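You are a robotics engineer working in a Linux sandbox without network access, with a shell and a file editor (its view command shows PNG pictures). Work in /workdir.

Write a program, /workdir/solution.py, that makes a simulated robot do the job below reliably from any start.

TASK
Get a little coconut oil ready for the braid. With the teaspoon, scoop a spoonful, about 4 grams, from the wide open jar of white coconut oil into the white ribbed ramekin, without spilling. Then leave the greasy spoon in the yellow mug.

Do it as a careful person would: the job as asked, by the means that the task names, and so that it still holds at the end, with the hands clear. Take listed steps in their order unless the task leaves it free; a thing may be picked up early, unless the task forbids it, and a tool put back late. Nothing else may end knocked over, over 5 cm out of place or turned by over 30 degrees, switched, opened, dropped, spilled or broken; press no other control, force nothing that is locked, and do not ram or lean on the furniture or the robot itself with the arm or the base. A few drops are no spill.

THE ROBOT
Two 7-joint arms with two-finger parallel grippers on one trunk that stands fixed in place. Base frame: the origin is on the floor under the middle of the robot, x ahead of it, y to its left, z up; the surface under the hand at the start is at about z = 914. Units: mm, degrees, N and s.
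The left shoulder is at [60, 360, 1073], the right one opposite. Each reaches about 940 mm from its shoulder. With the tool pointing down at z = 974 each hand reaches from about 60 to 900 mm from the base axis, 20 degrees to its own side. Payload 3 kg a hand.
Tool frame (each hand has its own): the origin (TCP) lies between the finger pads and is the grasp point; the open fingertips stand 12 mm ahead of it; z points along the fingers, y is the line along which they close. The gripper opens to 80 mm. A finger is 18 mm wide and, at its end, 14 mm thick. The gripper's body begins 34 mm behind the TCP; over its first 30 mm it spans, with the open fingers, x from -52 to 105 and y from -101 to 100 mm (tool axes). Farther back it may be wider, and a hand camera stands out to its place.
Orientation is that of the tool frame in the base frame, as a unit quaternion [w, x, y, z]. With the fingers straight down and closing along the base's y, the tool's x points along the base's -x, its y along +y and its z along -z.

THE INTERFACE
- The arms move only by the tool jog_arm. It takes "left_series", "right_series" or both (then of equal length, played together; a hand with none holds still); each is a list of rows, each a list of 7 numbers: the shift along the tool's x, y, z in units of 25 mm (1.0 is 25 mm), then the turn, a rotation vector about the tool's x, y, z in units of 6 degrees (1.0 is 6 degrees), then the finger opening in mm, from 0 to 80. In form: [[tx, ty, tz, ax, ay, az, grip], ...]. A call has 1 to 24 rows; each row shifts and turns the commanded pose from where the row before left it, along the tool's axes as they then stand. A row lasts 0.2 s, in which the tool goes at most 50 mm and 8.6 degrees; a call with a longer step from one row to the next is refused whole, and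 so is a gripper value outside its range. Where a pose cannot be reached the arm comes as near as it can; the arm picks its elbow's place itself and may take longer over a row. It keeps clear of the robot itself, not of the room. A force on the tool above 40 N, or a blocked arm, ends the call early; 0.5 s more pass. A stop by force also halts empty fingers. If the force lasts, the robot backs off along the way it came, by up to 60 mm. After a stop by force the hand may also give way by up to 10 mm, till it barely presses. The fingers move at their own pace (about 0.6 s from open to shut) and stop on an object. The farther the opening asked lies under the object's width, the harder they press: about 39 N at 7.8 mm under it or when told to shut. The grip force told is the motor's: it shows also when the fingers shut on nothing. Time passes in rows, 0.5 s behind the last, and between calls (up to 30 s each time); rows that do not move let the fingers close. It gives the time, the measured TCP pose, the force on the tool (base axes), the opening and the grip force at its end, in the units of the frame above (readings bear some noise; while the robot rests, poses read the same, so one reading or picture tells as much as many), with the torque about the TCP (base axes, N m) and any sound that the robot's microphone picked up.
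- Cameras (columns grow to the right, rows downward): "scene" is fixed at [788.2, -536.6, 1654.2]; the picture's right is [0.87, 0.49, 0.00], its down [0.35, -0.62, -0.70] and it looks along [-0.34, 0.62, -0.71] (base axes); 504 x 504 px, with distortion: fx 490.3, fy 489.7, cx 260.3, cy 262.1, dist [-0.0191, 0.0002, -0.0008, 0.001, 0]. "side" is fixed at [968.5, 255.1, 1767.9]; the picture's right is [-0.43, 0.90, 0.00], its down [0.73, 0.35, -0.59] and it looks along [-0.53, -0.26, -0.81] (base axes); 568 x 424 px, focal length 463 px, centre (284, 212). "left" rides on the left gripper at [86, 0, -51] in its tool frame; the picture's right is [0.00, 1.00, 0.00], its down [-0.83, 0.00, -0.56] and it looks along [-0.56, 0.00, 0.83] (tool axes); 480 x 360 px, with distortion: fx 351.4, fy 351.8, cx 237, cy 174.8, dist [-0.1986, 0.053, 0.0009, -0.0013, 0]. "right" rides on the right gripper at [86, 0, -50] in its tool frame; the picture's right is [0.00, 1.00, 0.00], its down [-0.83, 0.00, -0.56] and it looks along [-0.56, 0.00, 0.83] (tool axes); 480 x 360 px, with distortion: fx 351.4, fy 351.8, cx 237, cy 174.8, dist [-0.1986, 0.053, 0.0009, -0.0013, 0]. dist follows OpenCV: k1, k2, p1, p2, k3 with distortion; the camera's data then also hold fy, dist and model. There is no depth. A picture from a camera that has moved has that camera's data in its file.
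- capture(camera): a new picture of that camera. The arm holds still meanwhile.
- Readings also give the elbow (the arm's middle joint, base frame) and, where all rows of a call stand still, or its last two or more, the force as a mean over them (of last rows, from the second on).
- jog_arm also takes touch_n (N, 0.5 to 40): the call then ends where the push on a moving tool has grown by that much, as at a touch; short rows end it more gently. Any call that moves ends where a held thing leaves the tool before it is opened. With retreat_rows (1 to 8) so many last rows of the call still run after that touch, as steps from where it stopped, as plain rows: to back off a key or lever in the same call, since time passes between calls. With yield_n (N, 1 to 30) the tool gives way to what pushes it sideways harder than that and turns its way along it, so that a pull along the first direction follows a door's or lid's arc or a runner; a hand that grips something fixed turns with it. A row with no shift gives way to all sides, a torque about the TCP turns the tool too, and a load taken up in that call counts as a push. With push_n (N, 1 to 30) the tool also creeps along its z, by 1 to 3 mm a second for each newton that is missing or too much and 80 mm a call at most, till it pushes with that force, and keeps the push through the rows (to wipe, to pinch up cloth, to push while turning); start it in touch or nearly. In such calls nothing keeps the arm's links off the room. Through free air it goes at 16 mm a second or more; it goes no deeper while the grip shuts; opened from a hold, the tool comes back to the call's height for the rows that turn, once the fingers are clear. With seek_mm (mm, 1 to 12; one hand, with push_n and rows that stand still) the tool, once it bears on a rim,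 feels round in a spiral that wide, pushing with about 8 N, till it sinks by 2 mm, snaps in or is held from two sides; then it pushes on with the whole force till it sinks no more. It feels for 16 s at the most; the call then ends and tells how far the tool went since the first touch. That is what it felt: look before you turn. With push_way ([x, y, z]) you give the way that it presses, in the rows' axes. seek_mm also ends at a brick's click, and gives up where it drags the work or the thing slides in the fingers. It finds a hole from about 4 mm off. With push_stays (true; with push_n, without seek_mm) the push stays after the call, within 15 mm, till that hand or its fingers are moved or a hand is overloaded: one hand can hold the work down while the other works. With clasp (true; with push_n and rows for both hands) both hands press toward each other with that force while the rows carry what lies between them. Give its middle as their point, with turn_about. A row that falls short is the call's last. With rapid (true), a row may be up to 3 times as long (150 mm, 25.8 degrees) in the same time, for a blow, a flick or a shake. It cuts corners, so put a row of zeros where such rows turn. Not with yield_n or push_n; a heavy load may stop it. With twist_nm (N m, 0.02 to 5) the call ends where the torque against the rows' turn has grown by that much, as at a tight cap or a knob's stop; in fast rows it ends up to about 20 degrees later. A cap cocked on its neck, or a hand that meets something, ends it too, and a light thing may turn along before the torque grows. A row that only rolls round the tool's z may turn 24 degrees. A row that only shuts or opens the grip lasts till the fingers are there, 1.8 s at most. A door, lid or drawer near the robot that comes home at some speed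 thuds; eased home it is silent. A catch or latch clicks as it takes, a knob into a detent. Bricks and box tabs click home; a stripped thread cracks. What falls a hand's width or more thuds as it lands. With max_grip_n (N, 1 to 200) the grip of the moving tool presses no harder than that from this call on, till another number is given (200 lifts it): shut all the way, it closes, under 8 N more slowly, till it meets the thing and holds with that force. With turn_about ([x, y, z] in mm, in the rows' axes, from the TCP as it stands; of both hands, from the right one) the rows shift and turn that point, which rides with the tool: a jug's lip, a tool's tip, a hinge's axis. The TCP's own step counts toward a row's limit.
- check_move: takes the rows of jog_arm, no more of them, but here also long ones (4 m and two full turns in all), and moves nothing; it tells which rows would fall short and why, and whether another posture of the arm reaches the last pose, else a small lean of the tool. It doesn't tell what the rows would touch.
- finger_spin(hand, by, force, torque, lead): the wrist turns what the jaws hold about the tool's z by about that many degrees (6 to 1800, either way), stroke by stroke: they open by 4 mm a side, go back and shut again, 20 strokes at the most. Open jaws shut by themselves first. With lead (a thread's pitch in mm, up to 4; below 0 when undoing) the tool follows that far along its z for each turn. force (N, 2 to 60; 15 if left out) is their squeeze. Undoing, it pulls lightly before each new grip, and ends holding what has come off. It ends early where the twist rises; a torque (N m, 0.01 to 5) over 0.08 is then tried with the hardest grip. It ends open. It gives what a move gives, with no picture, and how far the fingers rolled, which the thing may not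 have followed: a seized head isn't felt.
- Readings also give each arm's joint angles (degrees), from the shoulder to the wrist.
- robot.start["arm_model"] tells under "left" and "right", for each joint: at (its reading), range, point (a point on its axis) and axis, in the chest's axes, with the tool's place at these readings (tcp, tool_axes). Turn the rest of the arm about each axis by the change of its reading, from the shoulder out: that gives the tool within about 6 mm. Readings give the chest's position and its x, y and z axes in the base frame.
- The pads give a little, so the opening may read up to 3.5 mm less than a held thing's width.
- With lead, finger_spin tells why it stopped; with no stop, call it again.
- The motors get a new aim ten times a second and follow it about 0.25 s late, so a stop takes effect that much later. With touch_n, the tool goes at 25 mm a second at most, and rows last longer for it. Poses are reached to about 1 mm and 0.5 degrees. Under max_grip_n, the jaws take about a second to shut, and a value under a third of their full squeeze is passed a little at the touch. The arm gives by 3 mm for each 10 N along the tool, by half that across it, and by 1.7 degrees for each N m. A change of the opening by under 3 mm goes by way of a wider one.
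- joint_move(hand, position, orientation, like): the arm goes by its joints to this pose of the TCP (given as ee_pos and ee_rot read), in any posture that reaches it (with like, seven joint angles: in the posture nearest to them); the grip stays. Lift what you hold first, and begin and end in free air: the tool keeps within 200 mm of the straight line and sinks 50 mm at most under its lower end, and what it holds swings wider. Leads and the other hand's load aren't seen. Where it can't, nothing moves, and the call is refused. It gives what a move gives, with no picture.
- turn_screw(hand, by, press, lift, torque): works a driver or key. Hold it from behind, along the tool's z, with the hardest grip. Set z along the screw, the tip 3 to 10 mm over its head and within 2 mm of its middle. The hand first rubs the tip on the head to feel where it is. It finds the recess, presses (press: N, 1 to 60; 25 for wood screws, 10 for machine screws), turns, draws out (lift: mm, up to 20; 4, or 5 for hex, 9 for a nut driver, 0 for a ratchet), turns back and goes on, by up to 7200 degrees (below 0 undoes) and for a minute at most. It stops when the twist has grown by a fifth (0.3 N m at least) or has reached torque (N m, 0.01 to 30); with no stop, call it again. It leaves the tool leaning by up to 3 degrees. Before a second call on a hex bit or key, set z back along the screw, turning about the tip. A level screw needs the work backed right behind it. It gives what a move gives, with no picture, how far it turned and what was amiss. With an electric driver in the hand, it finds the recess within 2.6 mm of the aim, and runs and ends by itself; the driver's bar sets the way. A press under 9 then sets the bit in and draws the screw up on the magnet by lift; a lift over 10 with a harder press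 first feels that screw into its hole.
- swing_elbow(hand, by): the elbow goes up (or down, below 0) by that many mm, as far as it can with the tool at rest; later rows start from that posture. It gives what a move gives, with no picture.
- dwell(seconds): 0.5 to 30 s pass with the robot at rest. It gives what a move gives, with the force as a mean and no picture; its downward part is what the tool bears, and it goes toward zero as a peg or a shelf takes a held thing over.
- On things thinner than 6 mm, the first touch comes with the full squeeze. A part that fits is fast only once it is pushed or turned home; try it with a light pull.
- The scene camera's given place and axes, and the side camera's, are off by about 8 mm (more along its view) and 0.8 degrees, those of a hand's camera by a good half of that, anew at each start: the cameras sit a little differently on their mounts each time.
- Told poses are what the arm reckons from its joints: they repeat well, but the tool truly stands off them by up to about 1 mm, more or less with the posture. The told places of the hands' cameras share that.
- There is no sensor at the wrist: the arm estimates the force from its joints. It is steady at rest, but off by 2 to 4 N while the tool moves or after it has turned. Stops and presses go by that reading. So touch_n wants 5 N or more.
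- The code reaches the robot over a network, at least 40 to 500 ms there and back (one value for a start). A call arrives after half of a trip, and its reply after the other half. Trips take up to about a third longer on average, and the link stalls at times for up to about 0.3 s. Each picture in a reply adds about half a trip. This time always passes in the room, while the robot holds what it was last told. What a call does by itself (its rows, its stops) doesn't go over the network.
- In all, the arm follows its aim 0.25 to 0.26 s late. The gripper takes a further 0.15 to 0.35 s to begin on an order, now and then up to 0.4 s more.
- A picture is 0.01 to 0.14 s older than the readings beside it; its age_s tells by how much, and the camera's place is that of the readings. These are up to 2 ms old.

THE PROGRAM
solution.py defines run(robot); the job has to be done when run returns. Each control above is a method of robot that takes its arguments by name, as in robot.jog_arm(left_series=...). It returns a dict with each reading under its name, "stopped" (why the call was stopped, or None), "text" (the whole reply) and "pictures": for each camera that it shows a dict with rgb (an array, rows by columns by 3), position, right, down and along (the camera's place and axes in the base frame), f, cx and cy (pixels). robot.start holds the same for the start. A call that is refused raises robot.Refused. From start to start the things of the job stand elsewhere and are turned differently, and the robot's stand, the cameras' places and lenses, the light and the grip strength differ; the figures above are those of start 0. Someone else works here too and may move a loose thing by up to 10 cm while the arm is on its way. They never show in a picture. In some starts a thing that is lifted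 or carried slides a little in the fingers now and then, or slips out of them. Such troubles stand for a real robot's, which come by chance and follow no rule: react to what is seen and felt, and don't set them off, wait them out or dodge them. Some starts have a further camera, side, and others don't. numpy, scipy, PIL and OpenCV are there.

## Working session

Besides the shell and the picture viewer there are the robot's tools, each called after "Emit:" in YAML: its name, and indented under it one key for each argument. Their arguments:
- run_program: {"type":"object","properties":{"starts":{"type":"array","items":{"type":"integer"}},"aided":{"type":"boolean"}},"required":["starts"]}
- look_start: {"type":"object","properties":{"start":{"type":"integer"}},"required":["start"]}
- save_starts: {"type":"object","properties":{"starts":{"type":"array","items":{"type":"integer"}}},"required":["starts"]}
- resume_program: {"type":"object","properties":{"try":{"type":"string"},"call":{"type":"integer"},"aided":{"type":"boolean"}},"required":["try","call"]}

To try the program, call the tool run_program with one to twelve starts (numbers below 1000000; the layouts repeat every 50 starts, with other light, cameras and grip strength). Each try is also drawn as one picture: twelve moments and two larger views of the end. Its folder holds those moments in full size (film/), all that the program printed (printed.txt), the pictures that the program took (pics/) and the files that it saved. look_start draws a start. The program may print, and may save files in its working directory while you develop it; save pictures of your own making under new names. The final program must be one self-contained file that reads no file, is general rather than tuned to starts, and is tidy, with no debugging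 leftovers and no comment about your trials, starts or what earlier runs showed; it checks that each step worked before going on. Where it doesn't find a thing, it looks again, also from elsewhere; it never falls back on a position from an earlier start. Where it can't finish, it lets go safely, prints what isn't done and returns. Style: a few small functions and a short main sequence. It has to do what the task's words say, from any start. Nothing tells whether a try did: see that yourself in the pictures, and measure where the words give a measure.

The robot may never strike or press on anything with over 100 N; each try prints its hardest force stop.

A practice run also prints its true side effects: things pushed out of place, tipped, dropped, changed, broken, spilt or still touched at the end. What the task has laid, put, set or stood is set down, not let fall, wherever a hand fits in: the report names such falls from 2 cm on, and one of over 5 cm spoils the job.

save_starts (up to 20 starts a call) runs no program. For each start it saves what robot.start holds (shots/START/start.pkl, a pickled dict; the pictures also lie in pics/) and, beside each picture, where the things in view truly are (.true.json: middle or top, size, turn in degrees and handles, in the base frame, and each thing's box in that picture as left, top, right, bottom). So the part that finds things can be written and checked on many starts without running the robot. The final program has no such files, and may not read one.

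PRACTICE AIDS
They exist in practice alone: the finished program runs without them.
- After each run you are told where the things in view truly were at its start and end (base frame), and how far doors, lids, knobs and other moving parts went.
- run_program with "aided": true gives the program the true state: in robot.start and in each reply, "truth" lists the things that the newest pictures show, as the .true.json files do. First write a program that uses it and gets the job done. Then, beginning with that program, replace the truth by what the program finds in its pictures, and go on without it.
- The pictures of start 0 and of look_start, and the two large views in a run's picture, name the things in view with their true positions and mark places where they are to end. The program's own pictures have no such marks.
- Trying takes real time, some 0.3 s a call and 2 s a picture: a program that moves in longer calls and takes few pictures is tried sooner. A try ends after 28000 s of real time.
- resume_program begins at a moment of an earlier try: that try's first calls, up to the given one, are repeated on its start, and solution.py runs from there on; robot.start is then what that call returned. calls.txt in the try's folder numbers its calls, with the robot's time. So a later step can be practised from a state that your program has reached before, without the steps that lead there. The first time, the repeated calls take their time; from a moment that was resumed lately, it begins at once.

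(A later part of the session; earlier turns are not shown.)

View /workdir/tmp/m.png

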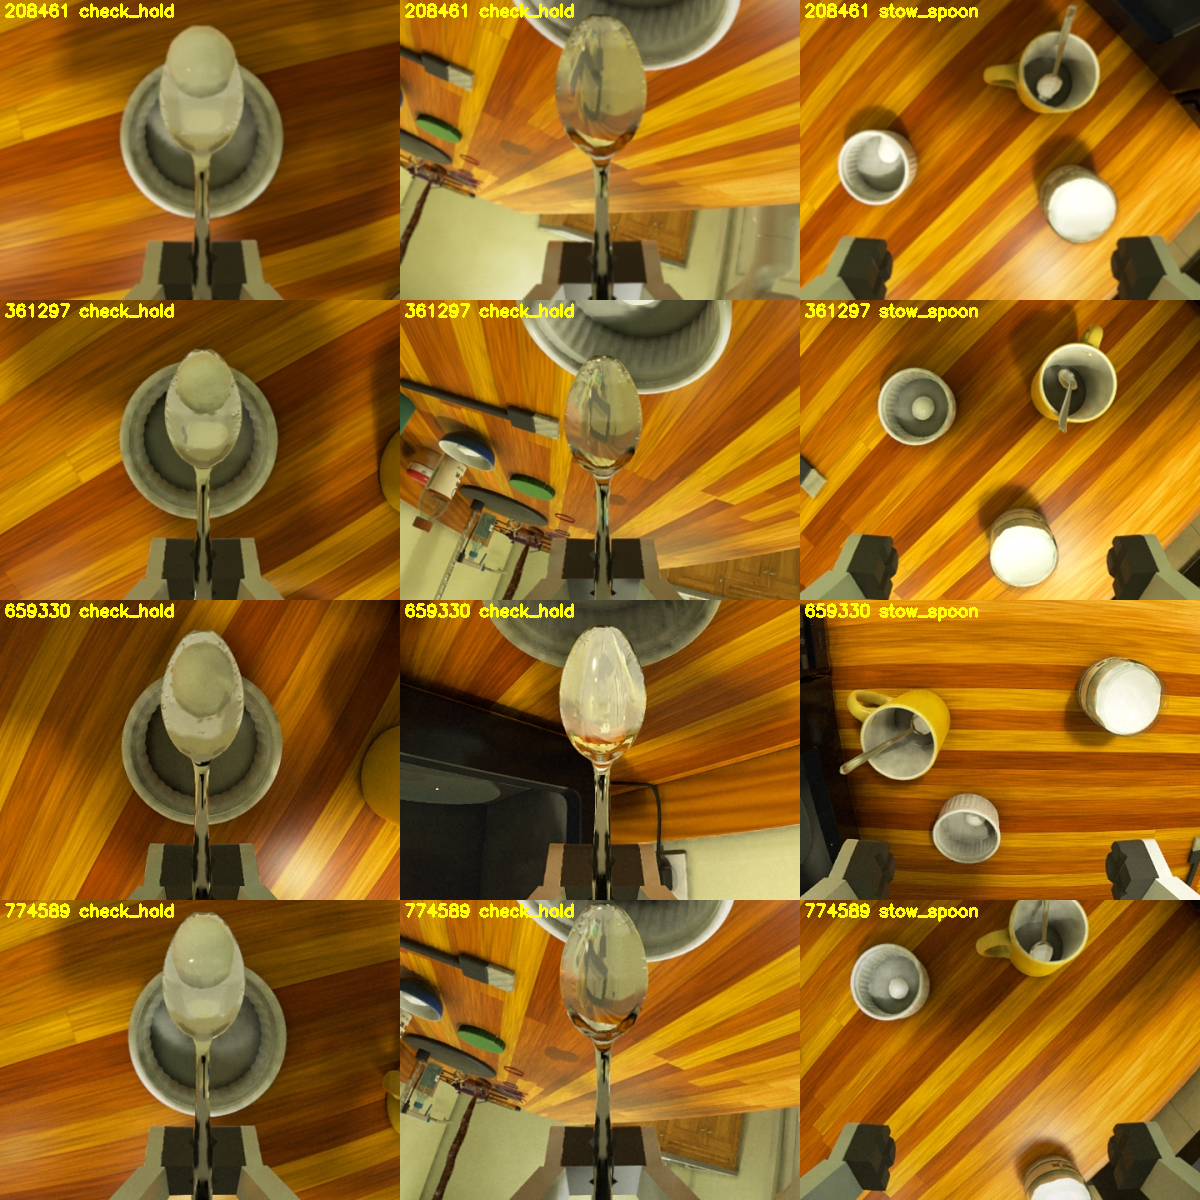

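```bash
cd /workdir; dev/build.sh final; python -m py_compile solution.py && echo ok; awk 'length>120' solution.py; grep -nE "open\(|pickle|truth|imwrite|log\(|WIPE\b" solution.py; wc solution.py; python -m pyflakes solution.py 2>&1 | head; cp solution.py tmp/solution_final_c.py; rm -rf tmp/src_c; cp -r src tmp/src_c; ls runs | sed 's/.*start//' | sort -n | uniq | grep -E "^(515666|947213|183920|426708|590344|835126|672147|304892|768305|129573|451031|886054)$"; cat src/d_see.py
```

```text
ok
388:        self.blue, self.light = np.log(blue + 25), np.log(green + 10)
950:STEEP_WIPE = [DRAW_OFF[-1], (25, 30, 68), *DRAW_OFF]
980:        for paths in (WIPES, [STEEP_WIPE]):  # a lump left hanging at the tip would creep under a levelled spoon
 1042  6042 50429 solution.py
python3.13: No module named pyflakes
# ---------------------------------------------------------------- seeing

class View:
    """A hand camera's picture and where it was taken from. Wood is low in the layers grey and blue."""

    def __init__(self, picture, tool, mount, hidden=()):
        self.lens, self.tool = picture, tool
        self.set_mount(mount)
        rgb = cv2.GaussianBlur(picture["rgb"].astype(np.float32), (0, 0), 0.8)
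        for ball in hidden:
            radius = ball[3] / self.pixel_size(ball[:3])[0]
            cv2.circle(rgb, self.pixels(ball[:3]).astype(int).tolist(), int(radius), (np.nan,) * 3, -1)
        red, green, blue = np.moveaxis(rgb, -1, 0)
        self.grey = np.minimum((blue + 2) / (red + 12), 0.7)
        self.blue, self.light = np.log(blue + 25), np.log(green + 10)
        self.usual = np.nanmedian(self.light)
        solid = np.nan_to_num(self.grey, nan=0.7)
        self.thin = self.grey - cv2.morphologyEx(solid, cv2.MORPH_OPEN, np.ones((21, 21), np.uint8))

    def set_mount(self, mount):
        self.origin = self.tool.origin + self.tool.axes @ mount.origin
        self.axes = self.tool.axes @ mount.axes

    def pixel_size(self, points):
        return np.linalg.norm(points - self.origin, axis=-1, keepdims=True) / self.lens["f"]

    def pixels(self, points):
        local = (points - self.origin) @ self.axes
        depth = np.maximum(local[..., 2], 1)
        x, y = local[..., 0] / depth, local[..., 1] / depth
        k1, k2, p1, p2, k3 = self.lens.get("dist", np.zeros(5))
        r = np.minimum(x * x + y * y, 1.5)
        gain = 1 + r * (k1 + r * (k2 + r * k3)) + 2 * np.clip(p1 * y + p2 * x, -0.1, 0.1)
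        return np.stack([self.lens["cx"] + self.lens["f"] * (x * gain + p2 * r),
                         self.lens["cy"] + self.lens.get("fy", self.lens["f"]) * (y * gain + p1 * r)], -1)

    def sample(self, layer, points):
        """The layer's value where each point appears; NaN where it is out of sight."""
        columns, rows = np.moveaxis(self.pixels(points), -1, 0)
        return map_coordinates(layer, [rows, columns], order=1, cval=np.nan)

    def contrast(self, layer, inside, outside):
        return self.sample(layer, inside) - self.sample(layer, outside)

    def woodiness(self, points):
        return 3 * np.maximum(0.25 - self.sample(self.grey, points), 0)

    def outer_edge(self, points, normals):
        """How clearly the colour changes across an outline and stays even beyond it."""
        width = 1.5 * self.pixel_size(points[:, :1]) * normals
        colours = [[self.sample(layer, points + k * width) for layer in (self.light, self.blue)] for k in (-1, 1, 3)]
        across, beyond = np.tanh(5 * np.linalg.norm(np.diff(colours, axis=0), axis=1))
        return across - 0.5 * beyond


def seen_mean(values, least=0.6):
    """The mean of each row over what was in sight, lessened if that is under the least share."""
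    count = np.maximum(np.isfinite(values).sum(-1), least * values.shape[-1])
    return np.nansum(values, -1) / count


def grid(*ranges):
    return np.stack(np.meshgrid(*ranges, indexing="ij"), -1).reshape(-1, len(ranges)).astype(float)


def around(centre, reach, step=4):
    return centre[:2] + grid(*[np.arange(-reach, reach + 1, step)] * 2)


def best_fit(score, guesses, steps):
    """Climb from the best of the guesses in ever finer steps: (parameters, score)."""
    values = np.concatenate([score(part) for part in np.array_split(guesses, len(guesses) // 4000 + 1)])
    best, top = guesses[values.argmax()], values.max()
    moves = grid(*[(-step, 0, step) if step else (0,) for step in steps])
    for scale in (1, 0.5, 0.25, 0.12):
        for _ in range(6):
            values = score(best + scale * moves)
            if values.max() <= top:
                break
            best, top = best + scale * moves[values.argmax()], values.max()
    return best, top


def camera_mount(picture, tool, opening):
    """The camera's frame in the tool frame, corrected by where it sees the white fingertips."""
    mount = Frame((picture["position"] - tool.origin) @ tool.axes,
                  tool.axes.T @ np.transpose([picture[axis] for axis in ("right", "down", "along")]))
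    view = View(picture, Frame(np.zeros(3), np.eye(3)), mount)

    def border(inset):
        sides = [(y, z) for y in (9.3 + inset, 14 - inset) for z in np.linspace(1, 11, 5)]
        end = [(y, 12 - inset) for y in np.linspace(10.5, 12.8, 5)]
        return np.array([(9, side * (opening / 2 + y), z) for side in (-1, 1) for y, z in sides + end])

    def score(shifts):
        inside, outside = (border(inset) - shifts[:, None] for inset in (0.6, -0.6))
        return seen_mean(np.tanh(view.contrast(view.blue, inside, outside)), 1)

    shift, match = best_fit(score, grid(*[np.arange(-12, 12.1, 1.2)] * 3), (0.6, 0.6, 0.6))
    return Frame(mount.origin + shift, mount.axes) if match > 0.3 else mount


def aligned_mount(mount, views, spots):
    """The mount, turned about the fingertips until the views agree on the wood's grain at the spots."""
    def grain(view, turns):
        turned = [at - np.cross(np.radians(turns @ view.tool.axes.T)[:, None], at - view.tool.origin)
                  for at in (spots, spots + [4, 0, 0], spots + [0, 4, 0])]
        return np.hstack([np.tanh(gain * view.contrast(view.light, turned[0], beside))
                          for gain, beside in zip((30, 10), turned[1:])])

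    def score(turns):
        grains = [grain(view, turns) for view in views]
        agreement = seen_mean(np.hstack([one * other for one, other in combinations(grains, 2)]), 0.3)
        return agreement - 0.002 * np.sum(turns ** 2, axis=1)

    turn, match = best_fit(score, grid(*[np.arange(-1.6, 1.7, 0.4)] * 3), (0.2, 0.2, 0.2))
    turn = Rotation.from_rotvec(turn * (match > 0.05), degrees=True).as_matrix()
    return Frame(turn @ mount.origin, turn @ mount.axes)


def fit_vessel(views, vessel, guesses):
    """The middle at which the vessel's outline best matches the views, and how well it does."""
    outward = direction(np.arange(0, 360, 7.5))

    def edges(view, centres):
        rim = np.c_[centres, np.full(len(centres), vessel.level)][:, None] + vessel.ring * outward
        pixel = view.pixel_size(rim[:, :1])
        if vessel.hollow:
            within = 0.3 * np.tanh(view.contrast(view.light, rim - 3 * outward, rim - 12 * outward))
        else:  # from afar, where the hand casts no shade, the oil is evenly white
            uneven = np.abs(view.contrast(view.light, rim - 10 * outward, rim - 22 * outward))
            within = np.where(pixel[..., 0] > 1, 0.1 - np.tanh(3 * uneven), 0)
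        rim[np.sum((view.origin - rim) * outward, -1) > 0, 2] = vessel.foot
        widths = 2 * pixel * outward, (pixel + 2.5) * outward
        return within + sum(np.tanh(view.contrast(view.blue, rim - width, rim + width)) for width in widths) / 2

    def score(centres):
        return seen_mean(np.hstack([edges(view, centres) for view in views]), min(0.5, 3 / len(views)))

    return best_fit(score, guesses, (2, 2))


def fit_vessels(views, order, spots):
    """Each vessel in turn at the best of the spots that are still free: (centres, matches)."""
    centres, matches = {}, []
    for vessel in order:
        centres[vessel], match = fit_vessel(views, vessel, spots)
        matches.append(match)
        spots = spots[np.linalg.norm(spots - centres[vessel], axis=1) > 70]
    return centres, matches


def spoon_outline(spoons, places):
    """Points on both edges of the spoon at these places, and the outward directions there."""
    sides, places = np.tile([-1, 1], len(places)), np.repeat(places, 2)
    shown = np.where(face_down(spoons[0]) & (places > 24), 0.78, 1)  # the back of the bowl mirrors wood at its edge
    outline = spoon_line(places) + np.outer(sides * shown * spoon_half_width(places), [0, 1, 0])
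    flare = spoon_half_width(places - 0.5) - spoon_half_width(places + 0.5)
    points = place(spoons, outline)
    return points, place(spoons, outline + unit(np.c_[flare, sides, 0 * flare])) - points


def spoon_match(views, spoons):
    """How well a grey spoon in each of these poses matches the views."""
    points, normals = spoon_outline(spoons, np.r_[-69, np.linspace(-69, 70, 24), 70])
    values = []
    for view in views:
        width = (0.7 + view.pixel_size(points[:, :1])) * normals
        inside, outside = (view.sample(view.grey, points + side * width) for side in (-1, 1.3))
        lighter = view.contrast(view.light, points - width, points + 1.3 * width)
        on_pale = 0.5 * np.tanh(4 * np.abs(lighter))
        on_wood = np.tanh(4 * (inside - outside)) + np.clip(2 * lighter + 0.4, -1, 0)
        values.append(np.where(outside > 0.42, on_pale, on_wood) - view.woodiness(points - width))
    sunk = np.maximum(COUNTER - points[..., 2].min(-1), 0)
    return seen_mean(np.hstack(values), 0.7 / len(views) ** 0.5) - 0.05 * sunk


def fit_spoon(views, spots):
    """The spoon that lies on the counter, within reach, with its handle over one of the spots."""
    spots = np.insert(spots[spots[:, 0] < FAR_REACH], 2, COUNTER + 8, 1)
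    thin = seen_mean(np.stack([view.sample(view.thin, spots) for view in views], -1), 0.5)
    index, heading = grid(np.argsort(-thin)[:300], range(0, 360, 4)).T
    guesses = pose_with([-20, 0, -8], spots[index.astype(int)], heading)
    pose, match = best_fit(lambda spoons: spoon_match(views, spoons), guesses, (2, 2, 0, 2, 0, 0))
    return Spoon(match, pose, None)


def fit_propped(view, vessel, centre):
    """The spoon with its bowl in the vessel and its handle on the rim."""
    def spoons(fits):
        heading, pitch, span, aside = fits.T
        on_rim = np.r_[centre, vessel.top] - vessel.mouth * direction(heading + aside)
        return pose_with(spoon_line(TIP[0] - span / np.cos(np.radians(pitch))), on_rim, heading, pitch)

    def score(fits):
        points, normals = spoon_outline(spoons(fits), np.linspace(-69, 70, 30))
        values = view.outer_edge(points, normals) - view.woodiness(points - 1.5 * normals)
        if not vessel.hollow:
            values[points[..., 2] < vessel.level] = np.nan
        return seen_mean(values, 0.5) - 0.05 * np.maximum(COUNTER - points[..., 2].min(-1), 0)

    steepest = np.degrees(np.arctan2(vessel.top - COUNTER - 4, 2 * vessel.mouth - 12))
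    guesses = grid(range(0, 360, 3), steepest * np.array([0, 0.6, 0.8, 0.9, 1, 1.06, 1.15]),
                   2 * vessel.mouth - np.arange(4, 30, 5), range(-21, 22, 3))
    fit, match = best_fit(score, guesses, (1, 1, 1, 1))
    return Spoon(match, spoons(fit[None])[0], vessel)


def mug_holds_something(view, centre):
    """Whether sharp edges cross the mug's plain floor, as those of a spoon do whichever way it is rolled."""
    ring = np.r_[centre, COUNTER + 8] + 18 * direction(np.arange(0, 361, 8))
    at_rim = ring + (view.origin - ring) * (MUG.top - ring[0, 2]) / (view.origin[2] - ring[0, 2])
    in_sight = np.linalg.norm(at_rim[:, :2] - centre, axis=1) < MUG.mouth - 5
    return np.ptp(np.nan_to_num(np.diff(np.where(in_sight, view.sample(view.light, ring), np.nan)))) > 0.7


def refit_spoon(view, pose):
    """The lying spoon, looked for only close to this pose."""
    guesses = pose + grid(range(-10, 11, 2), range(-10, 11, 2), [0], range(-8, 9, 2), [0], [0])
    pose, match = best_fit(lambda poses: spoon_match([view], poses), guesses, (1, 1, 0, 1, 0, 0))
    return Spoon(match, pose, None)


def fit_hold(view, hand, hold):
    """The hold after any sliding or tilting of the spoon between the pads, and how well it matches."""
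    def score(fits):
        spoons = hold._replace(along=fits[:, 0], lean=fits[:, 1]).spoon(hand)
        spoons[:, :3] += fits[:, 2:] * axes(hand)[:, 1]
        return seen_mean(view.outer_edge(*spoon_outline(spoons, np.linspace(20, 70, 28))), 0.5)

    guesses = [hold.along, hold.lean, 0] + grid(np.arange(-9, 12, 0.6), range(-8, 24), np.arange(-2.4, 2.5, 0.6))
    (along, lean, _), match = best_fit(score, guesses, (0.3, 0.5, 0.3))
    return hold._replace(along=along, lean=lean), match


def fit_oval(view, pose, reach):
    """The mean radius of a smooth oval that lies flat within reach of the pose, or 0 if none shows."""
    outward = direction(np.arange(0, 360, 10))

    def score(ovals):
        middle, size = np.insert(ovals[:, None, :2], 2, 0, -1), np.insert(ovals[:, None, 2:], 2, 1, -1)
        normal = 2 * view.pixel_size(pose[:3]) * unit(outward / size)

        def change(share, way):
            ring = middle + share * size * outward
            shades = [view.sample(view.blue, place(pose, ring + k * way)) for k in (-1, 0, 1)]
            return np.abs(np.diff(shades, axis=0)).sum(0)

        across, rest = change(1, normal), change(1, np.cross(normal, [0, 0, 1])) + 0.5 * change(0.55, normal)
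        edge = (across - rest) / (across + rest + 0.04)
        x, y, length, width = ovals.T
        likely = (width > 5) & (np.abs(length / width - 1.1) < 0.4) & (np.hypot(x, y) + length < reach)
        return likely * (seen_mean(edge) + seen_mean(edge[:, outward[:, 0] < 0])) / 2

    x, y, stretch, width = grid(*[np.linspace(12 - reach, reach - 12, 15)] * 2, (0.85, 1, 1.15, 1.3), range(6, 17)).T
    oval, match = best_fit(score, np.c_[x, y, stretch * width, width], (0.6,) * 4)
    return np.sqrt(oval[2] * oval[3]) * (match > 0.38)


def microwave_front(views):
    """The y of the front of the black microwave at the right end of the counter."""
    for y in np.arange(-200.0, -600, -4):
        line = grid(range(520, 900, 10), [y], [COUNTER + 15])
        dark = np.concatenate([np.sign(view.usual - 0.8 - view.sample(view.light, line)) for view in views])
        if seen_mean(dark, 0.1) > 0.2:
            return y
    return -600.0
```

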